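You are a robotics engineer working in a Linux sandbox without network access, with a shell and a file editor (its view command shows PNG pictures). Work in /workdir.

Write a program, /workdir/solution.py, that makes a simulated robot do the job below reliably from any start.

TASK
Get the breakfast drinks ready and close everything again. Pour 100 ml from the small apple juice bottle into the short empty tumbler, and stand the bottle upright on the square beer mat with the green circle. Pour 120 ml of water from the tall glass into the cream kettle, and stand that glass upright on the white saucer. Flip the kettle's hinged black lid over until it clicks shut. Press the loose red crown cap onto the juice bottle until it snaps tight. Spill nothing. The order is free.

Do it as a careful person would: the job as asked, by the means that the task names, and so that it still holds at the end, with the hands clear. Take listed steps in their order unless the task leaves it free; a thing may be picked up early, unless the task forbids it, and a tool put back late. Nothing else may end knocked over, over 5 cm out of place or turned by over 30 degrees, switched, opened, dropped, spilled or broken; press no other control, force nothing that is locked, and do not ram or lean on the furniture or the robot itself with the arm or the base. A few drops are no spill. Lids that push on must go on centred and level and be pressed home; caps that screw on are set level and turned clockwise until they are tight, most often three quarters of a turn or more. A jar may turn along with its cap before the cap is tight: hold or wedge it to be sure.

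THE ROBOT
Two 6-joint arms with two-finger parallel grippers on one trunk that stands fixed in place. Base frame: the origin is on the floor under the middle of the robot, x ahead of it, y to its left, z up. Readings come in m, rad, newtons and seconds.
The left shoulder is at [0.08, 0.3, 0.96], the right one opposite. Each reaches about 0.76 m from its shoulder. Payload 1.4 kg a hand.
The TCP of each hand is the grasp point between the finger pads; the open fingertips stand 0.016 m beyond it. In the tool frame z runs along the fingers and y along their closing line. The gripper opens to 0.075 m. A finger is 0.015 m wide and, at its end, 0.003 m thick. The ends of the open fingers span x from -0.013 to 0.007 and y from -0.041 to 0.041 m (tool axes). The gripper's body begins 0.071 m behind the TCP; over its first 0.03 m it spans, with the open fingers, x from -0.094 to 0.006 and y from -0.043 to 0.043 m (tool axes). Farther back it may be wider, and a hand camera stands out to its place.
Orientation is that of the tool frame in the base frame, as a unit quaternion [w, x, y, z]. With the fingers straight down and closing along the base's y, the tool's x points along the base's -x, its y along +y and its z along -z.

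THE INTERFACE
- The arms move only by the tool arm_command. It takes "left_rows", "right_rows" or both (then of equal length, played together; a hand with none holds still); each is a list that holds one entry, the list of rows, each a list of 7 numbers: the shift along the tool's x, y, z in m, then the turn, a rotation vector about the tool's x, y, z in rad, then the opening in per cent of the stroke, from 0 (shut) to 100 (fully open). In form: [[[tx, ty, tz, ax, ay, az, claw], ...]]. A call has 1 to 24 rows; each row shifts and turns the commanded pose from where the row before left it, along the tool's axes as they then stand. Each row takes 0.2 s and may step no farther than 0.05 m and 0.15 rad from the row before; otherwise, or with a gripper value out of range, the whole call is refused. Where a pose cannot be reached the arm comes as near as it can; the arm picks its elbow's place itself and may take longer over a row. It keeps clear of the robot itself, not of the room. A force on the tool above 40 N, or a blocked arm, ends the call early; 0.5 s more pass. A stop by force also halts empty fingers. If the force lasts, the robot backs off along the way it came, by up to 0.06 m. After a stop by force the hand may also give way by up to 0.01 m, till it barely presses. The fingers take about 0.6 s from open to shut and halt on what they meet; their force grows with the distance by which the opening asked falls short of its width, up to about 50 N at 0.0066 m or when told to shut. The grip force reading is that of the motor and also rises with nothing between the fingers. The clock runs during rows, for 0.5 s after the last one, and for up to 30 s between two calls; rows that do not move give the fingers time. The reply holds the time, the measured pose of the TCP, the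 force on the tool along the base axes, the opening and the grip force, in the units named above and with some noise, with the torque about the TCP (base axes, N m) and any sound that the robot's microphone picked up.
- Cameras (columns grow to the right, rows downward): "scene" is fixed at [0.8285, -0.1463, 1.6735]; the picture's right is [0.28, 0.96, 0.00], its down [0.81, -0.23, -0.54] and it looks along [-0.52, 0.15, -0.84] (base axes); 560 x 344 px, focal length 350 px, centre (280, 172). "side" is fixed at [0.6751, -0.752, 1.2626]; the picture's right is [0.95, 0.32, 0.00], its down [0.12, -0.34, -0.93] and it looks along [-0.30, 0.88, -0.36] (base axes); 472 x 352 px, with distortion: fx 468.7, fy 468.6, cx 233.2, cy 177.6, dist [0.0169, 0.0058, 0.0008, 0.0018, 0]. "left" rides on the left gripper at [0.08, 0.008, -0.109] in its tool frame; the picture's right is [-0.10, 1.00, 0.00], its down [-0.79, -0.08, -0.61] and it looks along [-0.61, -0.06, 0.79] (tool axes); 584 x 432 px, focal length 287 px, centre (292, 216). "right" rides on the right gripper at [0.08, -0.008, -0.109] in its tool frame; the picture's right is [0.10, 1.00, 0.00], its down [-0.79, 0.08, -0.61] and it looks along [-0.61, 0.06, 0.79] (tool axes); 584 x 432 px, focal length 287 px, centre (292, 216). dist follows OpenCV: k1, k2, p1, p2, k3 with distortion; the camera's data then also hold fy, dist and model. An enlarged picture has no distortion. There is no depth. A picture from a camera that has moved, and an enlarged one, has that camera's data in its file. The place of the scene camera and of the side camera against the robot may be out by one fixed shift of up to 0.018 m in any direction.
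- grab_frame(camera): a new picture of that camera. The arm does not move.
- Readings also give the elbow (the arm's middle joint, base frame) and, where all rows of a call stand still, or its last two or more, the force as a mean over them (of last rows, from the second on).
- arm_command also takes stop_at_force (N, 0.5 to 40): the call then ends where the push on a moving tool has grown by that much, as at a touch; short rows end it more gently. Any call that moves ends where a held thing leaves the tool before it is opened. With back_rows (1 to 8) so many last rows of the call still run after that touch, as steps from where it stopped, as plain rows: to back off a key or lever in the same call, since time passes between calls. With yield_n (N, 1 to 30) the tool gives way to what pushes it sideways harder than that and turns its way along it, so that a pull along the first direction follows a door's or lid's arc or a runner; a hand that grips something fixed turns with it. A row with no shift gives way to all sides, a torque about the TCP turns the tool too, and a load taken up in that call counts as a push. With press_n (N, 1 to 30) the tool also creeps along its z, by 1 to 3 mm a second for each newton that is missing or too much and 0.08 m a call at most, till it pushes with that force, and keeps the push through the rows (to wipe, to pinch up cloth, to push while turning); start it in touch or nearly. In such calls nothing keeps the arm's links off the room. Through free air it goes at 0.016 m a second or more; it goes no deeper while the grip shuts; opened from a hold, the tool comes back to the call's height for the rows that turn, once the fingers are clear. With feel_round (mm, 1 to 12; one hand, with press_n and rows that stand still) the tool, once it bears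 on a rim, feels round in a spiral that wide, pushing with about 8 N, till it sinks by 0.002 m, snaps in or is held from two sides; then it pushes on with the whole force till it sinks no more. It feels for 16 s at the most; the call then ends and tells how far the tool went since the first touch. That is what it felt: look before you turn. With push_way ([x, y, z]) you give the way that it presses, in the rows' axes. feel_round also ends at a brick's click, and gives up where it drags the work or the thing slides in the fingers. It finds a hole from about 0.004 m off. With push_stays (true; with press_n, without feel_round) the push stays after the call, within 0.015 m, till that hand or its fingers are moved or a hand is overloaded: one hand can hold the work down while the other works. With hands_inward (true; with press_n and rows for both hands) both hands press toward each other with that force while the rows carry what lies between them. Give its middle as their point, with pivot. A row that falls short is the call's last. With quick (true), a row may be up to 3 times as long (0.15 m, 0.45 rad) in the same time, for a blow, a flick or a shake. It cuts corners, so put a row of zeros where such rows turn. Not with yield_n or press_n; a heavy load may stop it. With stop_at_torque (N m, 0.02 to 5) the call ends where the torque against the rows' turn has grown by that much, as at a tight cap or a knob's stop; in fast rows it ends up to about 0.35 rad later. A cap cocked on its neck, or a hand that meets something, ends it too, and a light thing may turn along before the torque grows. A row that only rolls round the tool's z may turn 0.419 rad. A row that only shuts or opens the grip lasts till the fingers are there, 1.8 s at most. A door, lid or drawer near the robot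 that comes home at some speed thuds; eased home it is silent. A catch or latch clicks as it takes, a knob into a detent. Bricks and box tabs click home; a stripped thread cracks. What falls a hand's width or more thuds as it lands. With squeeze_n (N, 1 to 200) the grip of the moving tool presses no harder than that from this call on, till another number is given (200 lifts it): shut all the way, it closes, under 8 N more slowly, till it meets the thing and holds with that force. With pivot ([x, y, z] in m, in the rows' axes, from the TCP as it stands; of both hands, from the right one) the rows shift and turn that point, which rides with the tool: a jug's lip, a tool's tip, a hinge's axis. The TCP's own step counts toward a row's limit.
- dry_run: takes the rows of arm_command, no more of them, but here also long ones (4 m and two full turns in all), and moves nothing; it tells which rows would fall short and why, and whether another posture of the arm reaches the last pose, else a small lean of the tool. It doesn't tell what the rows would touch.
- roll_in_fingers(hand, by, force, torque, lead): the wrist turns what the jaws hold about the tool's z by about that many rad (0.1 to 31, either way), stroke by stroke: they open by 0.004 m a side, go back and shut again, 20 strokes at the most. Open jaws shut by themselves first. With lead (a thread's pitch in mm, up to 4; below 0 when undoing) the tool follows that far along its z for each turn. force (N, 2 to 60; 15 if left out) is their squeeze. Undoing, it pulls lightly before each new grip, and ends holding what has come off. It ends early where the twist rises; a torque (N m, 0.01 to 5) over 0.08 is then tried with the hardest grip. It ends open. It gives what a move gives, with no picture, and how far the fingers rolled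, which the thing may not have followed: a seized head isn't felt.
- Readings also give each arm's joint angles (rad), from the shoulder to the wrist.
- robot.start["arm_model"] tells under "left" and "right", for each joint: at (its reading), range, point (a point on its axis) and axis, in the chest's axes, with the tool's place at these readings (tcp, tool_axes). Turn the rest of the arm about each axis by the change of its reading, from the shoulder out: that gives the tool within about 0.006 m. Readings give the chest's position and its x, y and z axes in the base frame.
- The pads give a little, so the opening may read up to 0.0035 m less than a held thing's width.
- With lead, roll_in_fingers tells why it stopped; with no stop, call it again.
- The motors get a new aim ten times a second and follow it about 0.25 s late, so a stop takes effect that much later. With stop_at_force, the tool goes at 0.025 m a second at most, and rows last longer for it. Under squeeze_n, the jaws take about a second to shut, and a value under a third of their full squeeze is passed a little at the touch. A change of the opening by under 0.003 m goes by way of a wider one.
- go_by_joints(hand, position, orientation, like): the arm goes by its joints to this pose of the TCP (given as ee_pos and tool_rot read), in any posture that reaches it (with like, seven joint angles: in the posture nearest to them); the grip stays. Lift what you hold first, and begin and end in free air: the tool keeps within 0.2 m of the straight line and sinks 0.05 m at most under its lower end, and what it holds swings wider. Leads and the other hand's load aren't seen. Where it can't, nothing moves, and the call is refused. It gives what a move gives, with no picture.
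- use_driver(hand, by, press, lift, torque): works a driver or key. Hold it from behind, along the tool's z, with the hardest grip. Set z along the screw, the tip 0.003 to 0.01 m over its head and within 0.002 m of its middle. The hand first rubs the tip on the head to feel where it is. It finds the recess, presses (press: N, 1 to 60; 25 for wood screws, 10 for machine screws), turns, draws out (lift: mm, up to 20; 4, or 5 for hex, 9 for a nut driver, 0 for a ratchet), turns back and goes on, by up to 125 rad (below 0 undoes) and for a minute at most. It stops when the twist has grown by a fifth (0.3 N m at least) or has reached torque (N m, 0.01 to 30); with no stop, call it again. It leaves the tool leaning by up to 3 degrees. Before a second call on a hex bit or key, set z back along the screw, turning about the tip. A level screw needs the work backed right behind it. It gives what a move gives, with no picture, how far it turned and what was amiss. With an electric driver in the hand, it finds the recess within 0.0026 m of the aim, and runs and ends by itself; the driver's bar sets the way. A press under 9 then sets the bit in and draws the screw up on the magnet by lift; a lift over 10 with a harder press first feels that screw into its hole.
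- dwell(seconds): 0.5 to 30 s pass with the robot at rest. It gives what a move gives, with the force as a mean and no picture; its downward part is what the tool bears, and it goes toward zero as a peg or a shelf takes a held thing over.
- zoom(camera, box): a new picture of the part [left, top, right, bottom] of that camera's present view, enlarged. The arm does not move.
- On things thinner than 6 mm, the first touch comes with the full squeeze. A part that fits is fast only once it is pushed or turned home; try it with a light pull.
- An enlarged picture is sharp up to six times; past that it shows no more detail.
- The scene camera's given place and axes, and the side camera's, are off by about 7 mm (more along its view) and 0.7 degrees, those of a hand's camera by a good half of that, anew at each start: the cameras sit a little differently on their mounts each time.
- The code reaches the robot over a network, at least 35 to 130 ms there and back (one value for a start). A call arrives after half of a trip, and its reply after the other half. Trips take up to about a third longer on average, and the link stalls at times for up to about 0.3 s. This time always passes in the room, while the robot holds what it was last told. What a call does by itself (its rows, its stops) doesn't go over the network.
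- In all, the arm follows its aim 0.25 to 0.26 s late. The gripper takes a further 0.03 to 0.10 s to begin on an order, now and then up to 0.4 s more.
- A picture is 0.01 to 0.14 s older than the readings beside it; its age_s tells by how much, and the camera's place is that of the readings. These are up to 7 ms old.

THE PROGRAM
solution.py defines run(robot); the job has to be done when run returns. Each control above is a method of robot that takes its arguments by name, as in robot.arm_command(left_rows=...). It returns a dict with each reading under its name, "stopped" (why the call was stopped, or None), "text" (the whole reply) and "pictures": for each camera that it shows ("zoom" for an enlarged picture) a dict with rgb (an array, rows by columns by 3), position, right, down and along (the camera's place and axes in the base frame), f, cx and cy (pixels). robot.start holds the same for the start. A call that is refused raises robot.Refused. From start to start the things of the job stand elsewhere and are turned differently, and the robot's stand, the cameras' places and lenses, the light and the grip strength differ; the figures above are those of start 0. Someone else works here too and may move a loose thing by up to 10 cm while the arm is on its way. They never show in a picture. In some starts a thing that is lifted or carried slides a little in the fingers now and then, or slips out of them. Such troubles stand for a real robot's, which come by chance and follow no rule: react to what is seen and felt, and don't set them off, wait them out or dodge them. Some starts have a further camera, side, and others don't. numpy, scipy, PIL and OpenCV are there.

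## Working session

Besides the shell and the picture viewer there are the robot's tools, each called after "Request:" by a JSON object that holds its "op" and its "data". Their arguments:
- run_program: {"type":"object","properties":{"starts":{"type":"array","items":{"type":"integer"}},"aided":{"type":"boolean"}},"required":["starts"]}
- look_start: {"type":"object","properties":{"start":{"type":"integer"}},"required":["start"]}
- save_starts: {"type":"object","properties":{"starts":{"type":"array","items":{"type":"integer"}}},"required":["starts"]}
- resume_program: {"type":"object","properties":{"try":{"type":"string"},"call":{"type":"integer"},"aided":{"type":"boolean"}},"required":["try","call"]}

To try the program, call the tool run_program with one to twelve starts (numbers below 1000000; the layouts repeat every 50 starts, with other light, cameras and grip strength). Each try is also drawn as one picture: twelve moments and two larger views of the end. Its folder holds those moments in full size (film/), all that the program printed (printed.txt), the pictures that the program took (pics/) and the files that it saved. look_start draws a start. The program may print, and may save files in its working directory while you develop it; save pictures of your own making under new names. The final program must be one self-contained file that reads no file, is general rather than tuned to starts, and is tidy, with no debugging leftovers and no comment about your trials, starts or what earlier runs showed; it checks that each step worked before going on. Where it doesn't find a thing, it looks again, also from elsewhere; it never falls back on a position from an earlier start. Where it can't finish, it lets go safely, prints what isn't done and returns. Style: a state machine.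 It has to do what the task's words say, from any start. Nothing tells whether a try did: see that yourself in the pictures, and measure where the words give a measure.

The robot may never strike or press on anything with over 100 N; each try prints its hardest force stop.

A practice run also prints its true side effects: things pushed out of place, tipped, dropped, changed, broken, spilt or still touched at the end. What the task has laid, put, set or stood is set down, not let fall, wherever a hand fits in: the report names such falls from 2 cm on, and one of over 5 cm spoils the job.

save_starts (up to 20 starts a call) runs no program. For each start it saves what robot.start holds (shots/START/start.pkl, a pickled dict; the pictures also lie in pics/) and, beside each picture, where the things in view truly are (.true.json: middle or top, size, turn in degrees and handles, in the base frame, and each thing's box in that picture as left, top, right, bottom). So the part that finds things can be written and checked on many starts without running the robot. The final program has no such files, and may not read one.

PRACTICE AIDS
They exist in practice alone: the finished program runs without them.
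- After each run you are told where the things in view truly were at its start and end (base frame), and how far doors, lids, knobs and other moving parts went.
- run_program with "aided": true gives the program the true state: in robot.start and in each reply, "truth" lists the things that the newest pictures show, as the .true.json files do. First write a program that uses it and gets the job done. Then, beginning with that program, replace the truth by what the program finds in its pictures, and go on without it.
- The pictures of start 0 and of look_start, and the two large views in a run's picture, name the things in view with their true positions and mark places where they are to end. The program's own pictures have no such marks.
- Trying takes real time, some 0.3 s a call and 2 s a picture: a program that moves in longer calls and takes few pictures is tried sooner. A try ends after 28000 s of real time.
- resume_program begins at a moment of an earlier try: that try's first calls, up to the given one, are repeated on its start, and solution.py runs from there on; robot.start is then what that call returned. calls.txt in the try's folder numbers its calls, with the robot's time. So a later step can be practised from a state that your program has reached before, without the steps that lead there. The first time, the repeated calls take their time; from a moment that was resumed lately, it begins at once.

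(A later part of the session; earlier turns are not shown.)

```bash
cd /workdir && cat src/g_table.py src/d_arm.py
```

```text
# ---------------------------------------------------------------------------------------------------------------
# What the robot knows of the table, and the looks by which it keeps that knowledge true.
# ---------------------------------------------------------------------------------------------------------------

SURVEY = {"left": rad([[34, 22, 80, 76, -58, -91], [1, 26, 63, 74, -38, -108], [-12, -12, 103, 74, -35, -51],
                       [-16, -8, 98, 73, 20, 41], [-31, 5, 76, 73, 8, 104]]),
          "right": rad([[15, 17, 54, 74, -4, -78], [38, 22, 45, 76, -8, -75], [77, -3, 110, 76, -31, -53],
                        [18, 9, 82, 78, 49, 17], [14, 19, 63, 74, 44, 107]])}
TABLE_MIDDLE, TABLE_REACH = np.array([0.52, 0.06, TABLE_Z]), (0.34, 0.44)
STRAY = 0.1
SLIDES, SWINGS = np.array([0, 0.025]), rad(np.arange(-16, 17, 2))
MOST_SLIDE, MOST_SWING = 0.018, rad(12)
EXTENTS = {"kettle": (0.14, 0.19), "bottle": (0.095, 0.11), "glass": (0.075, 0.1), "tumbler": (0.044, 0.08),
           "saucer": (0, 0.09), "mat": (0, 0.08), "cap": (0, 0.06)}


class Table:
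    """things: the poses of all that stands on the table; doubted: the things that may have been moved since."""

    def __init__(self, robot, arms):
        self.robot, self.arms = robot, arms
        self.rig = Rig({hand: arm.motors for hand, arm in arms.items()})
        self.lenses = {camera: self.view_of(camera, robot.start["pictures"][camera]) for camera in self.rig.mounts}
        self.things, self.doubted, self.lid_angle, self.far = {}, set(), LID_OPEN, 0.0

    def place(self, name):
        return self.things[name][:3, 3]

    def seat(self, stand):
        return self.place(stand) + SEAT_HEIGHTS[stand] * UP

    def under(self, place):
        """The stands that lie right under a place."""
        return [stand for stand in SEAT_HEIGHTS if np.linalg.norm((self.place(stand) - place)[:2]) < SAUCER_RADIUS]

    def pose_of(self, name):
        held = [arm.tool @ arm.grip for arm in self.arms.values() if arm.held == name]
        return held[0] if held else self.things[name]

    def note(self, name, frame):
        self.things[name], self.far = frame, max(self.far, frame[0, 3] + 0.07)
        self.doubted.discard(name)

    def other_arm(self, hand):
        return self.arms["left" if hand == "right" else "right"]

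    def space(self, hand, without=()):
        posts = []
        for name in sorted(set(self.things) - set(without)):
            own = posts_of(name, self.things[name], None if "lid" in without else self.lid_angle)
            posts += widened(own, STRAY * (name in self.doubted))
        other = self.other_arm(hand)
        balls = np.column_stack(other.chain.balls(other.joints, np.vstack([ROUGH_HAND, other.load()[:6]])))
        return Space(self.arms[hand].chain, posts + [[x, y, 0, z, z, r + 0.02] for x, y, z, r in balls], self.far)

    def way(self, arm, goal):
        path = self.space(arm.hand).route(arm.goal, goal, arm.balls(), arm.load())
        if path is None:
            raise Trouble(f"no free way for the {arm.hand} hand")
        return path

    def travel(self, arm, goal):
        arm.travel(self.way(arm, goal))

    def approach(self, arm, goal, name):
        """Takes a hand near a thing and tells whether that has been moved; it looks first from where it is safe."""
        path, posts = self.way(arm, goal), widened(posts_of(name, self.things[name], self.lid_angle), STRAY)
        halt = (post_distance(*arm.chain.balls(arm.chain.joints(path), arm.balls()), posts) < 0).argmax()
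        if halt > 1:
            arm.travel(path[:halt])
            if self.confirm(name, needed=False):
                return True
        arm.travel(path[halt:] if halt > 1 else path)
        arm.settle(0.003, 1)
        return self.confirm(name)

    def park(self, arm):
        if not arm.parked:
            self.travel(arm, arm.chain.tool(PARKED[arm.hand]))

    def view_of(self, camera, picture):
        view = View(camera, picture)
        if camera in SIDE:
            view.joints, view.on_tool = self.arms[camera].joints, np.linalg.inv(self.arms[camera].reading) @ view.given
        view.robot_balls = np.vstack([arm.body(NO_BALLS) for arm in self.arms.values()])
        self.rig.place([view])
        return view

    def whole_view(self, camera):
        return self.view_of(camera, self.robot.grab_frame(camera=camera)["pictures"][camera])

    def views_round(self, cameras, place, radius):
        """Enlarged pictures of a ball, from those of the cameras that have it in sight."""
        views = []
        for camera in cameras:
            lens = self.lenses[camera]
            lens.joints = self.arms[camera].joints if camera in SIDE else None
            self.rig.place([lens])
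            pixel, half = lens.project(place), max(radius * lens.scale(place), 20)
            if lens.inside(pixel, -0.3 * half) and lens.local(place)[2] > 0.05:
                box = np.clip([pixel - half, pixel + half], 0, lens.size).round().astype(int).ravel().tolist()
                views.append(self.view_of(camera, self.robot.zoom(camera=camera, box=box)["pictures"]["zoom"]))
        return views

    def close_views(self, name, cameras):
        height, radius = EXTENTS[name]
        return self.views_round(cameras, apply(self.pose_of(name), [height * UP])[0], radius)

    def cameras(self):
        return ["scene"] + [hand for hand, arm in self.arms.items() if not arm.parked]

    def blockers(self, name):
        """Balls that cover the other vessels, whose edges are not to be taken for those of this thing."""
        blockers, known = [NO_BALLS], set(self.things) | {arm.held for arm in self.arms.values()}
        for other in sorted(known & set(VESSELS) - {name} - self.doubted):
            heights = np.linspace(0.015, VESSELS[other].height - 0.015, 6)
            axis = apply(self.pose_of(other), heights[:, None] * UP)
            blockers.append(np.column_stack([axis, VESSELS[other].outer_radius(heights) + 0.002]))
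            if other == "kettle":
                lid = lid_posts(self.things[other], self.lid_angle)
                blockers.append([[x, y, z, padding + 0.003] for x, y, _, z, _, padding in lid])
        return np.vstack(blockers)

    def locate(self, name, views, around, reach):
        blockers = self.blockers(name)
        if name == "tumbler" and reach[0] > STRAY and "mat" in self.things:
            blockers = np.vstack([blockers, [*self.place("mat"), MAT_CIRCLE + 0.005]])
        frame, agreement, seen = fit(views, partial(outline, name), pose(around), [*reach, 0, 0, 0, 0], blockers)
        say('      locate', name, dump('locate', name=name, views=views, around=around, reach=reach, blockers=blockers, lid=self.lid_angle), [v.name for v in views], 'reach', reach[0], 'moved', mm(frame[:3, 3] - around), 'q %.2f seen %.2f' % (agreement, seen), 'err', true_error(name, frame))
        return frame, agreement, seen

    def turn_kettle(self, frame, views, most):
        """The kettle's pose, turned by up to so much till its handle and lid suit the views."""
        reach = [0, 0, 0, 0, 0, most * PIVOT[2]]
        frame = fit(views, partial(fittings, self.lid_angle), frame, reach, self.blockers("kettle"))[0]
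        say('      kettle yaw %.1f' % np.degrees(bearing(frame[:3, 0])), 'most %.0f' % np.degrees(most), 'err', true_error('kettle', frame))
        return frame

    def survey(self, lean):
        """Looks at the table from all round, finds everything and calibrates the cameras and the arms on it."""
        views, sightings, self.things = [self.whole_view("scene")], [], {}
        for hand, arm in self.arms.items():
            for joints in SURVEY[hand] - lean * np.array([0, 1, -0.5, 0, 0, 0]):
                arm.swing_to(joints)
                views.append(self.whole_view(hand))
            arm.swing_to(PARKED[hand])
        for name, (_, height) in DISCS.items():
            spots = [(view, spot_disc(view, name)) for view in views]
            spots = [(view, place) for view, place in spots if place is not None]
            if len(spots) < 2:
                raise Trouble(f"the {name} is not to be seen")
            self.things[name] = pose(min((place for _, place in spots), key=lambda place: sum(
                np.linalg.norm(place - other) for _, other in spots)))
            sightings += [(view, name, height * UP, view.project(place + height * UP), 1.0) for view, place in spots
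                          if np.linalg.norm(place - self.place(name)) < 0.12]
        self.rig, self.things, _ = calibrate(self.rig, self.things, sightings)
        self.rig.place(views)
        for name in ("kettle", "glass", "tumbler", "bottle"):
            self.things[name], agreement, seen = self.locate(name, views, TABLE_MIDDLE, TABLE_REACH)
            if agreement < 0.3 or seen < 2:
                raise Trouble(f"the {name} is not to be seen")
            if name == "kettle":
                self.things[name] = self.turn_kettle(self.things[name], views, np.pi)
        sightings = [sighting for name, frame in self.things.items() for sighting in sightings_of(
            name, frame, views[1:] + self.close_views(name, ["scene"]), self.blockers(name))]
        self.rig, things, fitting = calibrate(self.rig, self.things, sightings)
        say('   survey fitting %.2f of %d' % (fitting, len(sightings)), {n: true_error(n, f) for n, f in things.items()})
        if fitting < 0.7:
            raise Trouble("the pictures do not agree with each other")
        for name, frame in things.items():
            self.note(name, frame)
        for hand, arm in self.arms.items():
            arm.use(self.rig.chains[hand])

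    def post_lookout(self, name, spread, former):
        """Sends an idle hand to look at a thing and at what lies so far round it. Returns that arm, or None."""
        height, _ = EXTENTS[name]
        ring = heading(np.arange(8) * np.pi / 4) * (spread + 0.035)
        points = self.pose_of(name)[:3, 3] + np.vstack([ring + 0.01 * UP, ring + 2 * height * UP])
        options = []
        for arm in [arm for arm in self.arms.values() if arm.parked and not arm.held]:
            blockers = np.vstack([self.blockers(name), self.other_arm(arm.hand).body(NO_BALLS)])
            camera = self.lenses[arm.hand].on_tool
            options.append((*plan_lookout(self.space(arm.hand), camera, arm.balls(), points, blockers, former), arm))
        for tool, _, arm in sorted(options, key=lambda option: -option[1]):
            say('   lookout', name, arm.hand, 'merit %.2f' % _, tool[:3, 3])
            former.append((tool @ self.lenses[arm.hand].on_tool)[:3, 3])
            if self.space(arm.hand).route(arm.goal, tool, arm.balls()) is not None:
                self.travel(arm, tool)
                return arm
        return None

    def confirm(self, name, needed=True):
        """Makes sure of where a thing stands, unless it is hidden and not needed. Tells whether it has been moved."""
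        known = self.place(name)
        if name not in self.doubted:
            views, blockers = self.close_views(name, self.cameras() if needed else ["scene"]), self.blockers(name)
            here, seen = presence(name, pose(known), views, blockers)
            elsewhere, _ = presence(name, self.locate(name, views, known, (0.035, 0.035))[0], views, blockers)
            say('      presence', name, 'q %.2f seen %.2f ratio %.2f' % (here / max(seen, 0.01), seen, here / max(elsewhere, 0.01)))
            if here > max(0.13, 0.3 * seen, 0.9 * elsewhere) or (seen < 0.7 and not needed):
                return False
        self.seek(name)
        return np.linalg.norm(self.place(name) - known) > 0.005

    def seek(self, name):
        """Finds a thing that may have been moved, from as many sides as that takes."""
        self.doubted.add(name)
        height, radius = EXTENTS[name]
        views, former = self.views_round(self.cameras(), self.place(name) + height * UP, radius + STRAY), []
        for reach in (1.3 * STRAY, 1.3 * STRAY, 3 * STRAY):
            lookout = self.post_lookout(name, reach / 2, former)
            views += [self.whole_view(lookout.hand)] if lookout else []
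            frame, agreement, _ = self.locate(name, views, self.place(name), (reach, reach))
            if agreement > 0.25:
                close = self.views_round(self.cameras(), frame[:3, 3] + height * UP, radius) + views
                place = self.locate(name, close, frame[:3, 3], (0.008, 0.008))[0][:3, 3]
                frame = pose(place, self.things[name][:3, :3])
                score, seen = presence(name, frame, close, self.blockers(name))
                say('      found', name, 'q %.2f seen %.2f' % (score / max(seen, 0.01), seen))
                if seen > 1.2 and score > (0.55 if name in DISCS else 0.4) * seen:
                    if name == "kettle" and np.linalg.norm(place - self.place(name)) > 0.015:
                        frame = self.turn_kettle(frame, close, np.pi if seen > 0.8 * len(close) else np.pi / 4)
                    self.note(name, frame)
            if lookout:
                self.park(lookout)
            if name not in self.doubted:
                return
        raise Trouble(f"the {name} is not to be found")

    def review(self, needed=()):
        """Checks what is needed next and what a hand could knock over. Tells whether anything has been moved."""
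        return any([self.confirm(name, name in needed) for name in list(self.things)
                    if name in needed or name in VESSELS or name in self.doubted])

    def gauge(self, name, span, least=0, most=0):
        """The millilitres in a vessel, or None. Least and most: how many looks by a hand join the scene camera's."""
        frame, former = self.pose_of(name), []
        views = self.close_views(name, ["scene"])
        for looks in range(most + 1):
            volume = read_volume(name, frame, views, span, self.blockers(name)) if looks >= least else None
            lookout = self.post_lookout(name, 0, former) if volume is None and looks < most else None
            if lookout:
                views += self.close_views(name, [lookout.hand])
                self.park(lookout)
            elif volume is not None:
                return volume
        return None

    def check_grip(self, arm):
        """Looks whether an upright vessel has swung or slid in the fingers; an error of the arm only shifts it."""
        name, place = arm.held, self.pose_of(arm.held)[:3, 3]
        swings, slides = (values.ravel() for values in np.meshgrid(SWINGS, SLIDES))
        grips = pose(axes=rot_about(1, swings)) @ arm.first_grip @ pose(-slides[:, None] * UP)
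        shifts = grid([0.006, 0.006], 0.0015)[:, None, None]
        oddness = 800 * (shifts ** 2).sum((-1, -2)) + 0.34 * np.abs(swings) + 3 * slides
        for view in self.close_views(name, ["scene"]):
            edges = outline(name, arm.tool @ grips, view.camera[:3, 3], 48)
            edge_map = EdgeMap(view, place, 0.0008, self.blockers(name))
            scores, seen = np.array(edge_map.agreement(*edges, shifts * view.scale(place))) / edges[2].shape[-1]
            best = np.unravel_index((scores - oddness).argmax(), scores.shape)
            say('      grip', name, dump('grip', name=name, views=[view], held=self.pose_of(name), first=arm.tool @ arm.first_grip, tool=arm.tool, blockers=self.blockers(name)), 'swing %.0f slide %.0f' % (np.degrees(swings[best[1]]), 1e3 * slides[best[1]]), 'q %.2f seen %.2f' % (scores[best] / max(seen[best], 0.01), seen[best]), 'err', true_error(name, arm.tool @ grips[best[1]], True))
            if seen[best] > 0.5 and scores[best] > 0.4 * seen[best]:
                arm.grip = grips[best[1]]
                if slides[best[1]] >= MOST_SLIDE or abs(swings[best[1]]) >= MOST_SWING:
                    arm.report_slip()


# ---------------------------------------------------------------------------------------------------------------
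# Driving an arm. Its joints are springs with friction, so each command leads the goal by the sag that the load will
# cause and by the drag of each joint that has to move.
# ---------------------------------------------------------------------------------------------------------------

SAG = 1 / np.array([80.0, 80.0, 80.0, 10.0, 10.0, 10.0])
FLEX = np.array([0.001, 0.001, 0.001, 0.006, 0.012, 0.012])
DRAG = rad([0.17, 0.5, 0.27, 0.2, 0.27, 0.24])
ROW_TIME, ROW_STEP, ROW_TURN, MOST_ROWS = 0.2, 0.048, 0.145, 24
NARROWING = 0.005
PARKED = {"left": rad([48, -27, 110, 70, -4, 7]), "right": rad([-48, -27, 110, 70, 4, -7])}


class Trouble(Exception):
    """A step cannot go on as planned."""


class Arm:
    """One arm with its gripper.

    goal and tool: where the tool should be and where it truly is; aim and reading: the same as the robot has them.
    """

    def __init__(self, robot, hand):
        self.robot, self.hand = robot, hand
        self.chain = self.nominal = Chain(hand)
        self.opening, self.trim, self.drag, self.sense = STROKE, np.zeros(6), DRAG, np.zeros(6)
        self.held = self.grip = self.first_grip = self.first_width = self.way_out = None
        self.weight, self.slipped, self.heard = 0.0, False, ""
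        self.take(robot.start)
        self.goal = self.aim = self.reading

    def take(self, reply):
        w, x, y, z = reply[self.hand + "_tool_rot"]
        self.reading = pose(reply[self.hand + "_ee_pos"], Rotation.from_quat([x, y, z, w]).as_matrix())
        self.motors, self.width = self.nominal.joints(self.reading), reply[self.hand + "_width"]
        self.posture = list(reply[self.hand + "_joint angles"])
        self.heard += " ".join(line for line in reply["text"].splitlines() if "heard" in line)
        if self.held and self.width < self.first_width - NARROWING:
            self.report_slip()

    def hold(self, name, grip):
        self.held, self.grip, self.first_grip, self.first_width, self.slipped = name, grip, grip, self.width, False

    def report_slip(self):
        if not self.slipped:
            self.slipped = True
            raise Trouble(f"the {self.held} slipped in the fingers")

    @property
    def load_point(self):
        return apply(self.grip, [0.065 * UP])[0] if self.held in VESSELS else np.array([0, 0, FINGER_END])

    @property
    def joints(self):
        return self.motors - self.weight * FLEX * self.chain.lever_arms(self.motors, self.load_point)

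    @property
    def tool(self):
        return self.chain.tool(self.joints)

    @property
    def parked(self):
        return np.abs(self.chain.joints(self.goal) - PARKED[self.hand]).max() < 0.01

    @property
    def borne(self):
        """The weight that the hand truly bears, by how far the joints hang under their aim."""
        give = SAG * self.chain.lever_arms(self.joints, self.load_point)
        return (self.nominal.joints(self.aim) - self.drag * self.sense - self.motors) @ give / (give @ give)

    def use(self, chain):
        self.goal, self.chain = chain.tool(self.chain.joints(self.goal)), chain

    def balls(self):
        return hand_balls(max(self.width, self.opening))

    def load(self):
        return balls_in_hand(self.held, self.grip) if self.held in VESSELS else NO_BALLS

    def body(self, load):
        """Balls in the base frame that cover the arm as it stands."""
        return np.column_stack(self.chain.balls(self.joints, np.vstack([hand_balls(self.width), load])))

    def aims_for(self, goals, weights):
        joints = self.chain.joints(goals)
        lead = self.trim + np.reshape(weights, (-1, 1)) * self.chain.lever_arms(joints, self.load_point) * (SAG + FLEX)
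        for row, move in zip(lead, np.diff(joints, axis=0, prepend=self.chain.joints(self.goal)[None])):
            self.sense = np.clip(self.sense + move / 0.0005, -1, 1)
            row += self.drag * self.sense
        self.goal, self.weight = goals[-1], weights[-1]
        return self.nominal.tool(np.clip(joints + lead, JOINT_LOW, JOINT_HIGH))

    def send(self, aims):
        """Rows to these aims. The robot may take the sag under a load for a block; then it is given its aim again."""
        aims, at, blocks = densify(np.concatenate([[self.aim], aims]), ROW_STEP, ROW_TURN), 0, 0
        while at < len(aims) - 1:
            part = aims[at:at + MOST_ROWS + 1]
            steps = np.linalg.inv(part[:-1]) @ part[1:]
            claw = np.full(len(steps), 100 * self.opening / STROKE)
            rows = np.column_stack([steps[:, :3, 3], rotvec(steps[:, :3, :3]), claw])
            reply = self.robot.arm_command(**{self.hand + "_rows": [rows.tolist()]})
            blocked = re.search(r"row (\d+).*blocked", reply["stopped"] or "")
            at += int(blocked[1]) if blocked else len(rows)
            self.aim = aims[at]
            self.take(reply)
            if blocked and self.weight > 0 and blocks < 2:
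                blocks += 1
                self.go_to(self.aim)
            elif reply["stopped"]:
                self.goal, self.aim = self.tool, self.reading
                self.hop(self.goal)
                raise Trouble(reply["stopped"])

    def go_to(self, aim):
        x, y, z, w = Rotation.from_matrix(aim[:3, :3]).as_quat().tolist()
        reply = self.robot.go_by_joints(hand=self.hand, position=aim[:3, 3].tolist(), orientation=[w, x, y, z],
                                        like=self.posture)
        self.aim = aim
        self.take(reply)

    def hop(self, goal, weight=None):
        """A short move that gives the robot its aim outright, where rows only tell how the aim changes."""
        aims = self.aims_for(goal[None], [self.weight if weight is None else weight])
        try:
            self.go_to(aims[0])
        except self.robot.Refused:
            self.send(aims)

    def relax(self):
        """Stays where it is, with no load."""
        self.weight = 0.0
        self.reset_trim()
        self.hop(self.tool)

    def follow(self, path, speed=0.2, spin=0.6, weight=None):
        """Goes smoothly from the present goal through the poses, while the load changes to the given weight."""
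        path = np.concatenate([[self.goal], path])
        first, last = self.weight, self.weight if weight is None else weight
        distance, angle = gap_between(path[:-1], path[1:])
        marks = np.r_[0, np.cumsum(np.maximum(distance / speed, angle / spin) / ROW_TIME + 1e-6)]
        marks *= max(1, abs(last - first) / marks[-1])
        calls = int(np.ceil(marks[-1] / 21))
        length = marks[-1] / calls
        count = int(np.ceil(length)) + (2 if length > 1.5 else 0)
        ease = np.minimum(1, np.minimum(np.arange(1, count + 1), np.arange(count, 0, -1)) / 3)
        for call in range(calls):
            done = length * (call + np.cumsum(ease) / ease.sum())
            at = np.interp(done, marks, np.arange(len(path)))
            index = np.minimum(at.astype(int), len(path) - 2)
            goals = blend(path[index], path[index + 1], at - index)
            self.send(self.aims_for(goals, first + (last - first) * done / marks[-1]))

    def travel(self, path):
        self.reset_trim()
        self.follow(path, *((0.14, 0.5) if self.held in VESSELS else (0.2, 0.68)))

    def swing_to(self, joints):
        self.follow(self.chain.tool(np.linspace(self.chain.joints(self.goal), joints, 20)[1:]), spin=0.68)

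    def rebase(self):
        """Takes the present pose as the goal, and learns from the miss how far each joint has to be led."""
        miss = self.chain.joints(self.goal) - self.joints
        lead = self.trim + self.drag * self.sense + miss
        self.drag = np.clip(self.drag + miss * self.sense / 2, DRAG / 4, DRAG)
        self.trim, self.goal = lead - self.drag * self.sense, self.tool

    def reset_trim(self):
        self.trim, self.drag = np.zeros(6), DRAG

    def settle(self, within=0.002, tries=3):
        goal = self.goal
        for _ in range(tries):
            distance, angle = gap_between(goal, self.tool)
            if distance < within and angle < 0.01:
                break
            self.rebase()
            self.hop(goal)

    def rest(self, seconds=0.5):
        self.take(self.robot.dwell(seconds=seconds))

    def open_to(self, opening):
        self.opening = opening
        self.send([self.aim] * 4)
```

```bash
cd /workdir && cat src/c_planning.py src/b_things.py
```

```text
# ---------------------------------------------------------------------------------------------------------------
# Planning: every choice of a pose or a path is the one with the most room to things, robot and joint limits.
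# ---------------------------------------------------------------------------------------------------------------

AMPLE, TIGHT, LEAST_MERIT = 0.035, 0.006, -0.02
GRIP_DEPTH = 0.005
APPROACH = 0.085
HOVER = 0.06
DROOP = 0.045
CLUTTER_HEIGHT = 0.15
ROBOT_POSTS = [[-0.05, 0, 0.035, 0, 2, 0], [0.06, 0.3, 0.05, 0, 0.99, 0], [0.06, -0.3, 0.05, 0, 0.99, 0]]
GRIPS = {"bottle": [(15, 0.084), (21, 0.082), (27, 0.084), (32, 0.088)],
         "glass": [(20, 0.08), (27, 0.08), (10, 0.11), (15, 0.095), (25, 0.095), (35, 0.1), (45, 0.11)]}
CAP_PITCHES = rad([0, 12, 20])
CAP_OPENING = 0.05


def balls_in_hand(name, grip):
    """The balls of a vessel in the tool frame; grip is the vessel's pose in that frame."""
    balls = VESSELS[name].balls()
    return np.column_stack([apply(grip, balls[:, :3]), balls[:, 3]])


def post_distance(centres, radii, posts):
    posts = np.asarray(posts, np.float32)
    centres = centres.astype(np.float32)[..., None, :]
    out = np.hypot(centres[..., 0] - posts[:, 0], centres[..., 1] - posts[:, 1]) - posts[:, 2]
    over = np.maximum(posts[:, 3] - centres[..., 2], centres[..., 2] - posts[:, 4])
    distance = np.hypot(np.maximum(out, 0), np.maximum(over, 0)) + np.minimum(np.maximum(out, over), 0) - posts[:, 5]
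    return (distance.min(-1) - radii).min(-1)


class Space:
    """What one arm has to keep clear of. The table beyond x = far counts as cluttered."""

    def __init__(self, chain, posts, far):
        self.chain, self.posts, self.far = chain, ROBOT_POSTS + posts, far

    def room(self, tools, balls, load=NO_BALLS, resting=False, reaching_down=0):
        """Least distance for each tool pose. A resting load and the first few balls may touch the table."""
        joints, slack = self.chain.solve(tools.reshape(-1, 4, 4))
        room = np.minimum(slack * 0.2, 0.1)
        on_tool = np.vstack([balls, load])
        reachable = np.flatnonzero(slack > 0)
        for part in np.array_split(reachable, len(reachable) // 300 + 1):
            centres, radii = self.chain.balls(joints[part], on_tool)
            x, y, z = np.moveaxis(centres, -1, 0)
            floor = z - TABLE_Z
            floor[:, :reaching_down] = 1
            if resting:
                floor[:, len(balls):len(on_tool)] = 1
            crossbar = np.hypot(np.maximum(x - 0.15, 0), np.maximum(z - 0.865, 0))
            clutter = np.maximum(np.minimum(self.far - x, 0.65 - np.abs(y)), z - TABLE_Z - CLUTTER_HEIGHT)
            fixed = (np.minimum.reduce([floor + 0.008, crossbar, clutter + 0.01]) - radii).min(-1)
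            shoulder, elbow, _, _ = self.chain.links(joints[part])
            along = unit(elbow - shoulder)[:, None]
            offset = centres[:, :len(on_tool)] - shoulder[:, None]
            offset -= along * np.clip((offset * along).sum(-1, keepdims=True), 0, UPPER_ARM)
            own = (np.linalg.norm(offset, axis=-1) - on_tool[:, 3]).min(-1) - 0.045
            room[part] = np.minimum.reduce([room[part], fixed, own, post_distance(centres, radii, self.posts)])
        return room.reshape(tools.shape[:-2])

    def route(self, start, goal, balls, load=NO_BALLS):
        """The poses of a short, free path, or None. With a load the tool goes straight and turns about the vertical."""
        rng, level = np.random.default_rng(0), len(load) > 0
        ends = self.room(np.array([start, goal]), balls, load)

        def poses_of(corners):
            if level:
                return densify(corners, 0.015, 0.1)
            joints = self.chain.joints(np.array(corners))
            counts = (np.abs(np.diff(joints, axis=0)) @ [30, 30, 25, 15, 12, 8]).astype(int) + 2
            return self.chain.tool(np.vstack([np.linspace(a, b, n) for a, b, n in zip(joints, joints[1:], counts)]))

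        def shortfall(poses):
            wanted = np.full(len(poses), 0.03)
            for end, room in zip((start, goal), ends):
                distance, angle = gap_between(poses, end)
                wanted = np.minimum(wanted, room - 0.003 + 0.15 * (distance + 0.1 * angle))
            if np.abs(np.diff(self.chain.joints(poses), axis=0)).max(initial=0) > 0.6:
                return 1.0
            return (wanted - self.room(poses, balls, load)).max()

        def raised(frame, height):
            return shifted(frame, UP * max(0, height - frame[2, 3]))

        heights = max(start[2, 3], goal[2, 3]) + np.array([0, 0.04, 0.08, 0.13, 0.19])
        paths = [[start, goal]] + [[start, raised(start, h), raised(goal, h), goal] for h in heights]
        middles = blend(start, goal, rng.uniform(0.1, 0.9, 800))
        turns = rng.normal(0, 0.45, (800, 3)) * (UP if level else 1)
        middles = pose(middles[:, :3, 3] + rng.normal([-0.03, 0, 0.06], [0.1, 0.1, 0.07], (800, 3)),
                       rot(turns) @ middles[:, :3, :3])
        for middle in middles[self.room(middles, balls, load) > 0.03][:90]:
            first, last = (raised(end, min(middle[2, 3], end[2, 3] + rng.uniform(-0.1, 0.25))) for end in (start, goal))
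            paths.append([start, first, middle, last, goal])
        paths.sort(key=lambda path: np.dot([1, 0.1], np.sum(gap_between(np.array(path[:-1]), np.array(path[1:])), 1)))
        best, least = None, 0.018
        reachable = (path for path in paths if self.chain.solve(np.array(path[1:-1] or [goal]))[1].min() > 0)
        for poses in map(poses_of, reachable):
            lack = shortfall(poses)
            if lack <= 0:
                return poses
            if lack < least:
                best, least = poses, lack
        return best


def worth(room):
    """What a clearance is worth: no more once it is ample, and much less once it is tight."""
    return np.minimum(room, AMPLE) + 3 * np.minimum(room - TIGHT, 0)


def search(merit_of, low, high, count):
    """The best parameters between two bounds, by sampling and narrowing in; also their merit."""
    rng = np.random.default_rng(0)
    low, high = np.array(low, float), np.array(high, float)
    samples = rng.uniform(low, high, (count, len(low)))
    for spread in (0.12, 0.08, 0.08, 0.04, 0.04, 0.02):
        best = samples[np.argsort(-merit_of(samples))[:12]]
        samples = np.vstack([best, np.repeat(best, 20, 0) + rng.normal(0, spread, (240, len(low))) * (high - low)])
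        samples = np.clip(samples, low, high)
    merits = merit_of(samples)
    return samples[merits.argmax()], merits.max()


def side_grip(pitch, height):
    """A vessel's pose in the tool frame when it is gripped from the side at this height."""
    axes = tool_axes(0, pitch)
    return np.linalg.inv(pose(UP * height + GRIP_DEPTH * axes[:, 2], axes))


def top_grip(pitch):
    """The cap's pose in the tool frame when it is gripped from above, with the fingertips on the table."""
    return pose([-0.003, 0, FINGER_END - 0.0015], rot_about(1, np.pi + pitch))


def standing_tools(place, grip, yaws):
    """Tool poses that hold a thing upright at a place."""
    return pose(place, rot_about(2, yaws)) @ np.linalg.inv(grip)


def plan_stand(space, name, place, grip):
    """The best tool pose at a standing vessel, the shift to where the open hand is clear of it, and the merit."""
    vessel = VESSELS[name]
    yaws, slopes = (grid.ravel() for grid in np.meshgrid(rad(np.arange(-130, 131, 5.0)), [0.3, 0.8, 1.6, 4.0]))
    tools = standing_tools(place, grip, yaws)
    over_top = place[2] + vessel.height + 0.045 - tools[:, 2, 3]
    aways = (UP * slopes[:, None] - heading(yaws)) * np.minimum(APPROACH, over_top / slopes)[:, None]
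    outward = shifted(tools[:, None], np.linspace(0, 1, 5)[:, None] * aways[:, None])
    upward = shifted(tools[:, None], np.array([0, HOVER / 2, HOVER])[:, None] * UP)
    own_posts = posts_of(name, pose(place), None)
    room = np.minimum.reduce([
        space.room(outward, hand_balls()).min(1),
        space.room(upward, hand_balls(2 * vessel.radius), balls_in_hand(name, grip), resting=True).min(1),
        post_distance(apply(outward, BODY_BALLS[:, :3]), BODY_BALLS[:, 3], own_posts).min(1) + 0.012])
    merit = worth(room) - 0.003 * np.abs(space.chain.joints(tools)[:, 4]) - 0.001 * np.abs(slopes - 0.8)
    best = merit.argmax()
    return tools[best], aways[best], merit[best]


def plan_cap(space, place, grip):
    """The best tool pose that holds the cap level at a place; also its merit."""
    tools = standing_tools(place, grip, rad(np.arange(-180, 180, 5.0)))
    upward = shifted(tools[:, None], np.array([0, 0.025, 0.05])[:, None] * UP)
    room = space.room(upward, hand_balls(CAP_OPENING), reaching_down=6)
    merit = np.minimum(room.min(1), AMPLE) - 0.003 * np.abs(space.chain.joints(tools)[:, 5])
    return tools[merit.argmax()], merit.max()


def plan_capping(table):
    """The merit, the hand and the grip that serve best to take the cap and set it on; upright fingers are preferred."""
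    mouth, options = table.place("bottle") + VESSELS["bottle"].height * UP, []
    for hand in SIDE:
        for pitch in CAP_PITCHES:
            grip = top_grip(pitch)
            merit = min(plan_cap(table.space(hand, ["cap"]), table.place("cap"), grip)[1],
                        plan_cap(table.space(hand, ["cap", "bottle"]), mouth, grip)[1])
            options.append((merit - 0.05 * pitch, (merit, hand, grip)))
    return max(options, key=lambda option: option[0])[1]


class Pour:
    """Poses of a vessel that tilts toward a receiver, with its lip over the receiver once it is ready to flow.

    way: the direction of the tilt; turn: the hand's yaw from it; gap: the lip's height over the rim; aside: how far
    the stream falls beside the middle; unwind: how far the hand yaws back as the vessel comes upright.
    The stream is thrown the farther the more the vessel tilts. As drips fall behind it, it is aimed as far
    ahead as a margin to the rim allows.
    """

    LOWERING, RIM_MARGIN = rad(12), 0.038

    def __init__(self, drink, place, choice, merit=None):
        self.drink, self.place, self.choice, self.merit = drink, place, choice, merit
        self.vessel, self.receiver = VESSELS[drink.vessel], VESSELS[drink.receiver]
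        self.way, self.turn, self.gap, self.aside, self.unwind = np.moveaxis(choice, -1, 0)

    def vessel_pose(self, tilt):
        toward, across, ready = heading(self.way), heading(self.way + np.pi / 2), self.drink.ready_tilt

        def axes_at(angle, spin):
            return rot(across * np.asarray(angle)[..., None]) @ rot_about(2, self.way + self.turn + spin)

        flowing = np.maximum(tilt, ready)
        lip = self.vessel.mouth * heading(-self.turn) + self.vessel.height * UP
        over = self.receiver.height + self.gap + 0.03 * np.maximum(1 / np.tan(flowing), 0)
        thrown = np.interp(flowing, rad([66, 90]), [0.07, 0.225]) * np.sqrt(2 * self.gap / 9.81)
        ahead = self.receiver.bores[-1] - self.RIM_MARGIN - np.abs(self.aside) / 3 - thrown
        aim = self.place + ahead[..., None] * toward + self.aside[..., None] * across + over[..., None] * UP
        foot = aim - (axes_at(flowing, 0) @ lip[..., None])[..., 0]
        lift = np.asarray(np.interp(tilt, [0, ready - self.LOWERING, ready], [0.05, 0.025, 0]))
        return pose(foot + lift[..., None] * UP, axes_at(tilt, self.unwind * np.clip(1 - tilt / ready, 0, 1)))


def stream_room(drink, grip, turns):
    """How far the hand keeps from the stream, for each of its turns from the direction of the tilt."""
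    vessel = VESSELS[drink.vessel]
    balls, lips = hand_balls(2 * vessel.radius), vessel.mouth * heading(-turns) + vessel.height * UP
    axes = rot_about(1, drink.most_tilt - rad(8)) @ rot_about(2, turns)
    from_lips = apply(np.linalg.inv(grip), balls[:, :3]) - lips[:, None]
    ahead, aside, above = np.moveaxis(from_lips @ np.swapaxes(axes, 1, 2), -1, 0)
    distances = np.linalg.norm([np.minimum(ahead - 0.012, 0), aside, np.maximum(above, 0)], axis=0) - balls[:, 3]
    return distances.min(-1) - 0.45 * vessel.mouth


def plan_pour(space, drink, place, grip, former=None):
    """The best way to pour from a held vessel into the receiver at a place, or the former way while that is as good."""
    ready, most = drink.ready_tilt, drink.most_tilt
    tilts = np.array([0, ready - Pour.LOWERING, 0, ready / 3, 2 * ready / 3, ready, (ready + most) / 2, most])
    drooping = np.arange(len(tilts)) < 2
    balls, load = hand_balls(2 * VESSELS[drink.vessel].radius), balls_in_hand(drink.vessel, grip)
    leeway = 0.8 * (VESSELS[drink.receiver].bores[-1] - 0.028)

    def merit_of(choices):
        tools = Pour(drink, place, choices[:, None]).vessel_pose(tilts) @ np.linalg.inv(grip)
        joints, slack = space.chain.solve(tools[:, 2:])
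        good = (slack.min(1) > 0) & (np.abs(np.diff(joints, axis=1)).max((1, 2)) < 1.2)
        room = -0.2 + 0.1 * np.minimum(slack.min(1), 0)
        drooped = shifted(tools[good], -DROOP * drooping[:, None] * UP)
        room[good] = (space.room(drooped, balls, load) + 0.02 * drooping).min(1)
        way, turn, gap, aside, unwind = choices.T
        change = np.abs(np.sin((way - drink.way) / 2)) if drink.pulses else 0
        handward = np.maximum(-aside * np.sin(turn) + 0.15 * leeway, 0)
        return (worth(np.minimum(room, 0.022)) + 0.017 + np.minimum(stream_room(drink, grip, turn) - 0.009, 0)
                - 0.12 * (gap - 0.02) - 0.1 * np.abs(aside) - 0.5 * handward - 0.035 * np.abs(np.cos(turn) - 0.3)
                - 0.003 * np.abs(joints[:, -1, 4]) - 0.003 * np.abs(unwind) - 0.015 * change)

    if former and merit_of(former.choice[None])[0] > min(former.merit - 0.002, 0.015):
        return Pour(drink, place, former.choice, former.merit)
    low, high = [-np.pi, rad(-130), 0.015, -leeway, -0.8], [np.pi, rad(130), 0.18, leeway, 0.8]
    return Pour(drink, place, *search(merit_of, low, high, 10000))


def plan_transfer(table, drink):
    """The merit, the hand and the side grip that serve best to take, pour and set down a vessel."""
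    name, options = drink.vessel, []
    places = [table.place(name), table.seat(drink.stand)]
    for hand in SIDE:
        free = table.space(hand, [name])
        for pitch, height in GRIPS[name]:
            grip = side_grip(rad(pitch), height)
            ends = [plan_stand(table.space(hand, [name] + table.under(place)), name, place, grip)[2]
                    for place in places]
            options.append((ends, hand, grip, free))
    best = (-np.inf, None, None)
    for ends, hand, grip, free in sorted(options, key=lambda option: -min(option[0])):
        if 0.8 * min(ends) + 0.2 * AMPLE > best[0] + 0.002:
            merits = ends + [plan_pour(free, drink, table.place(drink.receiver), grip).merit]
            best = max(best, (0.8 * min(merits) + 0.2 * np.mean(merits), hand, grip), key=lambda option: option[0])
    return best


def lid_stroke(kettle, choice, angles):
    """Tool poses whose shut fingertips lie on the lid's top at these angles.

    choice: the touched spot (from the hinge, to the side), the tool's yaw and pitch at first and at last, its roll.
    """
    reach, aside, yaw, pitch, last_yaw, last_pitch, roll = np.moveaxis(choice, -1, 0)
    done = np.clip(1 - angles / LID_OPEN, 0, 1)
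    axes = tool_axes(yaw + done * (last_yaw - yaw), pitch + done * (last_pitch - pitch), roll)
    lid, spot = lid_frame(kettle, angles), np.stack([-reach, aside, 0 * reach + LID_TOP + 0.004], -1)
    return lid @ pose(spot, np.swapaxes(lid[..., :3, :3], -1, -2) @ axes) @ pose([0.003, 0, 0.004 - FINGER_END])


def plan_lid(space, kettle):
    """The best stroke that folds the lid shut, in a space without the lid; also its merit."""
    angles = np.r_[LID_BEHIND, np.linspace(LID_OPEN, 0, 5)]
    to_lid = np.linalg.inv(lid_frame(kettle, np.minimum(angles, LID_OPEN)))
    balls = hand_balls(0)[4:]
    lid = [[-LID_MIDDLE, 0, LID_RADIUS, LID_TOP - LID_THICKNESS, LID_TOP, 0], [*LID_KNOB[:2], 0.013, 0, 0.028, 0]]

    def merit_of(choices):
        tools = lid_stroke(kettle, choices[:, None], angles)
        joints, slack = space.chain.solve(tools)
        good = (slack.min(1) > 0) & (np.abs(np.diff(joints, axis=1)).max((1, 2)) < 0.7)
        room = np.full(len(choices), -0.2)
        from_lid = post_distance(apply(to_lid @ tools[good], balls[:, :3]), balls[:, 3], lid)
        room[good] = np.minimum(space.room(tools[good], balls) + 0.01, from_lid + 0.012).min(1)
        reach, aside, yaw, pitch, last_yaw, last_pitch, roll = choices.T
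        on_lid = np.minimum(LID_RADIUS - np.hypot(reach - LID_MIDDLE, aside),
                            np.hypot(reach + LID_KNOB[0], aside) - 0.008)
        return (np.minimum(room, AMPLE) + 2 * np.minimum(on_lid - 0.018, 0) + 0.2 * reach + 0.006 * np.sin(last_pitch)
                - 0.004 * (np.abs(last_yaw - yaw) + np.abs(last_pitch - pitch)) - 0.001 * np.abs(roll))

    return search(merit_of, [0.055, -0.036, -1.9, -0.1, -1.9, 0.3, -1.9], [0.095, 0.036, 1.9, 1.5, 1.9, 1.5, 1.9], 5000)


def plan_lookout(space, camera, balls, points, blockers, former):
    """A tool pose from which the hand's camera sees the points well and otherwise than from the former places."""
    middle = points.mean(0)

    def cameras_of(choices):
        way, rise, distance, roll = choices.T
        axes = tool_axes(way, rise, roll)
        return pose(middle - distance[:, None] * axes[..., 2], axes @ rot_about(0, -0.35))

    def merit_of(choices):
        cameras = cameras_of(choices)
        room = space.room(cameras @ np.linalg.inv(camera), balls)
        eyes = cameras[room > 0, :3, 3]
        rays, to_balls = points - eyes[:, None], blockers[:, :3] - eyes[:, None]
        ahead = unit(rays) @ np.swapaxes(to_balls, 1, 2)
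        crossed = (to_balls ** 2).sum(-1)[:, None] - ahead ** 2 < blockers[:, 3] ** 2
        covered = (crossed & (ahead > 0) & (ahead < np.linalg.norm(rays, axis=-1)[..., None])).any(-1)
        local = rays @ cameras[room > 0, :3, :3]
        hidden = np.ones(len(choices))
        hidden[room > 0] = (covered | (np.abs(local[..., :2]) > [0.95, 0.7] * local[..., 2:]).any(-1)).mean(-1)
        way, rise, distance, _ = choices.T
        glare = np.clip(np.cos(way) * np.cos(rise) - 0.35, 0, 1)
        repeated = sum(np.exp(-np.linalg.norm(cameras[:, :3, 3] - place, axis=-1) / 0.15) for place in former)
        return (60 * np.minimum(room - AMPLE, 0) - 2 * hidden - glare - repeated
                - 0.7 * np.abs(rise - 0.8) - 0.5 * distance)

    choice, merit = search(merit_of, [-np.pi, 0.45, 0.25, -np.pi], [np.pi, 1.35, 0.75, np.pi], 8000)
    return cameras_of(choice[None])[0] @ np.linalg.inv(camera), merit


# ---------------------------------------------------------------------------------------------------------------
# The things on the table. Profiles are rows of (height, radius); a thing's place is the middle of its foot.
# ---------------------------------------------------------------------------------------------------------------

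WEIR = 0.59


def segment(radius, cut):
    """The area of a circle beyond a line at this distance from its middle."""
    cut = np.clip(cut / radius, -1, 1)
    return radius ** 2 * (np.arccos(cut) - cut * np.sqrt(1 - cut ** 2))


class Vessel:
    """A body of revolution that holds liquid."""

    def __init__(self, outer, inner):
        self.outer, self.inner = np.array(outer), np.array(inner)
        self.height, self.mouth = self.outer[-1]
        self.radius = self.outer[:, 1].max()
        self.levels = np.linspace(self.inner[0, 0], self.height, 150)
        self.bores = np.interp(self.levels, *self.inner.T)
        self.slice_ml = 1e6 * (self.levels[1] - self.levels[0])

    def outer_radius(self, height):
        return np.interp(height, *self.outer.T)

    def bore(self, height):
        return np.interp(height, *self.inner.T)

    def volume(self, level):
        """Millilitres in the upright vessel when filled to this height above its foot."""
        areas = np.pi * self.bores ** 2
        return np.interp(level, self.levels, (np.cumsum(areas) - areas / 2 - areas[0] / 2) * self.slice_ml)

    def holds(self, tilt, head=0.0):
        """The millilitres in the vessel at a tilt while the surface stands so high over the lip."""
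        cuts = self.bores[-1] - (self.height - self.levels) / np.tan(tilt) - head / np.sin(tilt)
        return segment(self.bores, cuts).sum(-1) * self.slice_ml

    def onset(self, volume):
        """The tilt at which so many millilitres begin to run out."""
        tilts = rad(np.arange(100, 30, -1.0))
        return np.interp(volume, self.holds(tilts[:, None]), tilts)

    def poured(self, volume, tilts, seconds):
        """The millilitres that have run over the lip, as over a weir, after each of these tilts has lasted so long."""
        heads, mouth, out = np.linspace(0, 0.05, 26), self.bores[-1], [0.0]
        flows = 1e6 * WEIR * segment(mouth, mouth - heads) * np.sqrt(9.81 * heads)
        for tilt in tilts:
            head = np.interp(volume - out[-1], self.holds(tilt, heads[:, None]), heads)
            out.append(out[-1] + seconds * np.interp(np.sqrt(head), np.sqrt(heads), flows ** 0.25) ** 4)
        return np.array(out[1:])

    def balls(self):
        """Balls (x, y, z, radius) that cover the vessel: along its axis and round its foot and mouth."""
        heights = np.linspace(0.028, self.height - self.mouth, 6)
        core = np.column_stack([0 * heights, 0 * heights, heights, self.outer_radius(heights)])
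        ring = heading(np.arange(8) * np.pi / 4)
        edges = [np.column_stack([ring * (r - 0.006) + UP * h, np.full(8, 0.007)])
                 for h, r in ((0.006, self.outer[1, 1]), (self.height - 0.006, self.mouth))]
        return np.vstack([core] + edges)


VESSELS = {
    "bottle": Vessel([(0, 0.025), (0.004, 0.0278), (0.097, 0.0278), (0.12, 0.0235), (0.14, 0.0178), (0.158, 0.013),
                      (0.19, 0.0125)],
                     [(0.006, 0.0252), (0.097, 0.0252), (0.12, 0.021), (0.14, 0.0152), (0.158, 0.0104),
                      (0.19, 0.0098)]),
    "glass": Vessel([(0, 0.0275), (0.002, 0.0286), (0.15, 0.0304)], [(0.0135, 0.0265), (0.15, 0.0282)]),
    "tumbler": Vessel([(0, 0.0345), (0.002, 0.0357), (0.088, 0.0394)], [(0.015, 0.0336), (0.088, 0.0373)]),
    "kettle": Vessel([(0, 0.076), (0.016, 0.078), (0.196, 0.06)], [(0.02, 0.075), (0.196, 0.057)]),
}
GRIP_WIDTHS = {"bottle": 0.0554, "glass": 0.059, "cap": 0.0285}
EMPTY_WEIGHTS = {"bottle": 2.35, "glass": 2.8}
SEAT_HEIGHTS = {"mat": 0.002, "saucer": 0.006}
MAT_HEIGHT, MAT_CIRCLE = 0.003, 0.036
SAUCER_RADIUS, SAUCER_HEIGHT = 0.06, 0.014
CAP_RADIUS, CAP_HEIGHT = 0.0148, 0.008
LID_OPEN, LID_RADIUS, LID_MIDDLE, LID_TOP, LID_THICKNESS = rad(82), 0.056, 0.0575, 0.006, 0.012
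LID_BEHIND = rad(112)
LID_HINGE = np.array([0.0615, 0.0, 0.199])
LID_KNOB = np.array([-0.0745, 0.0, 0.02])
HANDLE, HANDLE_RADIUS = np.array([[0.075, 0, 0.18], [0.12, 0, 0.174], [0.126, 0, 0.058], [0.085, 0, 0.046]]), 0.0105
SWITCH = 0.111 * heading(rad(-60)) + 0.022 * UP


def lid_frame(kettle, angle):
    """Frame at the hinge, z out of the lid's top, the lid along -x. The kettle's own x points to its handle."""
    return kettle @ pose(LID_HINGE, rot_about(1, angle))


def posts_of(name, frame, lid_angle):
    """Upright rounded cylinders (x, y, radius, bottom, top, padding) that cover a thing."""
    x, y, z = frame[:3, 3]
    if name == "bottle":
        steps = [(0.028, 0.11), (0.025, 0.128), (0.021, 0.145), (0.016, 0.194)]
    elif name == "kettle":
        steps = [(0.078, 0.06), (0.073, 0.12), (0.067, 0.16), (0.063, 0.196)]
    elif name in VESSELS:
        steps = [(VESSELS[name].radius, VESSELS[name].height)]
    else:
        steps = {"saucer": [(SAUCER_RADIUS, SAUCER_HEIGHT)], "cap": [(CAP_RADIUS, CAP_HEIGHT)], "mat": []}[name]
    posts = [[x, y, radius, z, z + top, 0] for radius, top in steps]
    if name == "kettle":
        parts = apply(frame, [[0.125, 0, 0], [0.1, 0, 0], [0.078, 0, 0], [-0.06, 0, 0], SWITCH])
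        spans = [(0.014, 0.04, 0.19), (0.014, 0.03, 0.197), (0.014, 0.03, 0.197), (0.019, 0.16, 0.196),
                 (0.022, 0, 0.035)]
        posts += [[p[0], p[1], radius, z + low, z + top, 0] for p, (radius, low, top) in zip(parts, spans)]
        if lid_angle is not None:
            posts += lid_posts(frame, lid_angle)
    return posts


def widened(posts, by):
    return [[x, y, radius + by, *rest] for x, y, radius, *rest in posts]


def lid_posts(kettle, angle):
    ring = np.vstack([0.046 * heading(np.arange(14) * np.pi / 7), 0.022 * heading(np.arange(6) * np.pi / 3)])
    points = apply(lid_frame(kettle, angle), np.vstack([ring - [LID_MIDDLE, 0, 0], LID_KNOB]))
    return [[x, y, 0, z, z, 0.011] for x, y, z in points]
```

```bash
cd /workdir && cat /tmp/pp.py && OMP_NUM_THREADS=1 python3 /tmp/pp.py glass '059_*' && OMP_NUM_THREADS=1 python3 /tmp/pp.py glass '060_*' && OMP_NUM_THREADS=1 python3 /tmp/pp.py glass '058_*'
```

```text
import glob,re,sys
for r in sorted(sum([glob.glob('/workdir/runs/'+p) for p in sys.argv[2:]],[])):
    T=open(r+'/out.txt').read().split('\n'); line=r.split('/')[-1].replace('_start',':'); sw='';name=sys.argv[1]
    for l in T:
        w=l.split()
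        if 'grip '+name in l: sw+=w[4]+('?' if float(w[10])<0.5 else '')+','
        elif 'pour plan' in l: plan=re.findall(r'\[([-\d., ]+)\]',l)[2].split()
        elif '  ready' in l: tt=re.findall(r"tilt ([\d./]+)'",l)
        elif 'PULSE '+name in l: line+=' | sw %s w%s %s e%s want%s'%(sw,plan[0],tt[0] if tt else '',w[10],w[12]); sw=''; 
        elif 'POURED '+name in l: line+=' sw %s =>%s(%s'%(sw,w[3],w[5]); sw=''
    print(line)
059:150 | sw 0, w-94.  e0.00 want90.0 sw 0, =>90.3(90.0) | sw  w-94.  e0.03 want29.7 sw 0, =>124.7(120.0)
059:53 | sw 0, w114.  e0.00 want90.0 sw -2, =>90.8(90.0) | sw  w114.  e0.08 want29.1 sw 0, =>120.6(120.0)
059:55 | sw 0, w99.  e0.00 want90.0 sw 0, =>93.2(90.0) | sw  w99.  e0.29 want26.8 sw 0, =>121.8(120.0)
059:57 | sw 0, w104.  e0.00 want90.0 sw -2, =>88.6(90.0) | sw  w104.  e-0.13 want31.4 sw -2, =>119.0(120.0)
059:66 | sw 0?, w119.  e0.00 want90.0 sw 0?,0?, =>86.8(90.0) | sw  w119.  e-0.29 want33.2 sw 0?,0?,0?, =>108.7(120.0) | sw 4?, w119.  e-0.91 want11.3 sw 0?,2?, =>111.5(120.0) | sw 12?, w119.  e-1.88 want9.0 sw 0?,16?, =>119.5(120.5)
059:68 | sw 2, w-64.  e0.00 want90.0 sw -2, =>77.0(79.2) | sw  w92.  e-0.20 want43.0 sw 0, =>132.6(124.5)
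059:70 | sw 0, w-53.  e0.00 want90.0 sw 0, =>82.8(90.0) | sw  w-53.  e-0.66 want37.2 sw 0, =>121.2(120.0)
059:73 | sw 0, w106.  e0.00 want90.0 sw -2, =>83.4(84.8) | sw  w103.  e-0.13 want36.6 sw -6, =>132.0(112.1)
059:76 | sw 0, w-74.  e0.00 want90.0 sw 0, =>94.9(90.0) | sw  w-74.  e0.44 want25.1 sw 0, =>122.9(120.0)
059:79 | sw 0, w-64.  e0.00 want90.0 sw -6, =>78.7(70.0) | sw  w77.  e0.80 want41.3 sw -8, =>114.9(114.0)
059:81 | sw 0, w-75.  e0.00 want90.0 sw 0, =>93.7(90.0) | sw  w-75.  e0.34 want26.3 sw 0, =>120.6(120.0)
059:84 | sw 0, w93.  e0.00 want90.0 sw 2, =>87.4(95.3) | sw  w93.  e-0.72 want32.6 sw 2, =>124.0(120.0)
060:101 | sw 0, w55. 53.9/54 e0.00 want90.0 sw 0,0, =>87.4(90.0) | sw  w55. 65.5/65 e-0.24 want32.6 sw 0,0, =>120.6(120.0)
060:119 | sw 0, w17. 53.8/54 e0.00 want90.0 sw 0, =>87.4(90.0) | sw  w17. 65.8/66 e-0.24 want32.6 sw 0, =>120.6(120.0)
060:132 | sw 0, w-106. 54.1/53 e0.00 want90.0 sw -2, =>85.1(84.5) | sw  w-106. 65.2/65 e0.06 want34.9 sw -2, =>119.5(120.0)
060:66 | sw 0?, w121. 54.0/54 e0.00 want90.0 sw -2?,0?, =>82.8(90.0) | sw  w121. 65.7/65 e-0.66 want37.2 sw -2?,2?, =>117.8(120.0)
060:68 | sw 2, w-64. 54.1/52 e0.00 want90.0 sw -2,-4, =>74.1(90.0) | sw  w-52. 65.3/65 e-1.46 want45.9 sw -2, =>132.6(124.8)
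060:73 | sw 0, w105. 54.0/54 e0.00 want90.0 sw -2, =>85.1(84.7) | sw  w102. 65.0/65 e0.04 want34.9 sw -2, =>124.0(120.0)
060:76 | sw 0, w99. 54.3/54 e0.00 want90.0 sw 0, =>86.8(90.0) | sw  w99. 65.5/63 e-0.29 want33.2 sw -4, =>111.5(109.6) | sw  w96. 68.4/68 e-0.18 want9.0 sw -4, =>118.4(120.5)
060:79 | sw 0, w118. 54.1/54 e0.00 want90.0 sw 0,0, =>93.2(90.0) | sw  w118. 65.9/66 e0.29 want26.8 sw -2,-2, =>124.0(116.4)
058:101 | sw 0, w58. 54.1/54 e0.00 want90.0 sw 2,0, =>81.7(95.5) | sw  w58. 66.0/65 e-1.26 want38.3 sw 2,0, =>175.3(124.4)
058:124 | sw 0, w36. 54.1/54 e0.00 want90.0 sw 2, =>82.8(90.0) | sw  w36. 65.9/65 e-0.66 want37.2 sw 2, =>122.4(120.0)
058:132 | sw 0, w-104. 54.0/53 e0.00 want90.0 sw -2, =>81.6(84.1) | sw  w-104. 64.9/65 e-0.22 want38.4 sw -2, =>120.1(120.0)
058:51 | sw 0, w54. 53.9/53 e0.00 want90.0 sw 0, =>82.2(90.0) | sw  w54. 65.5/65 e-0.71 want37.8 sw 0, =>118.4(120.0)
058:74 | sw 0, w43. 53.9/53 e0.00 want90.0 sw 0, =>81.1(90.0) | sw  w43. 65.2/64 e-0.82 want38.9 sw 0, =>117.2(120.0)
058:82 | sw 0, w-109. 54.2/55 e0.00 want90.0 sw 0, =>97.2(90.0) | sw  w-109. 65.9/67 e0.65 want22.8 sw 0, =>122.3(120.0)
```

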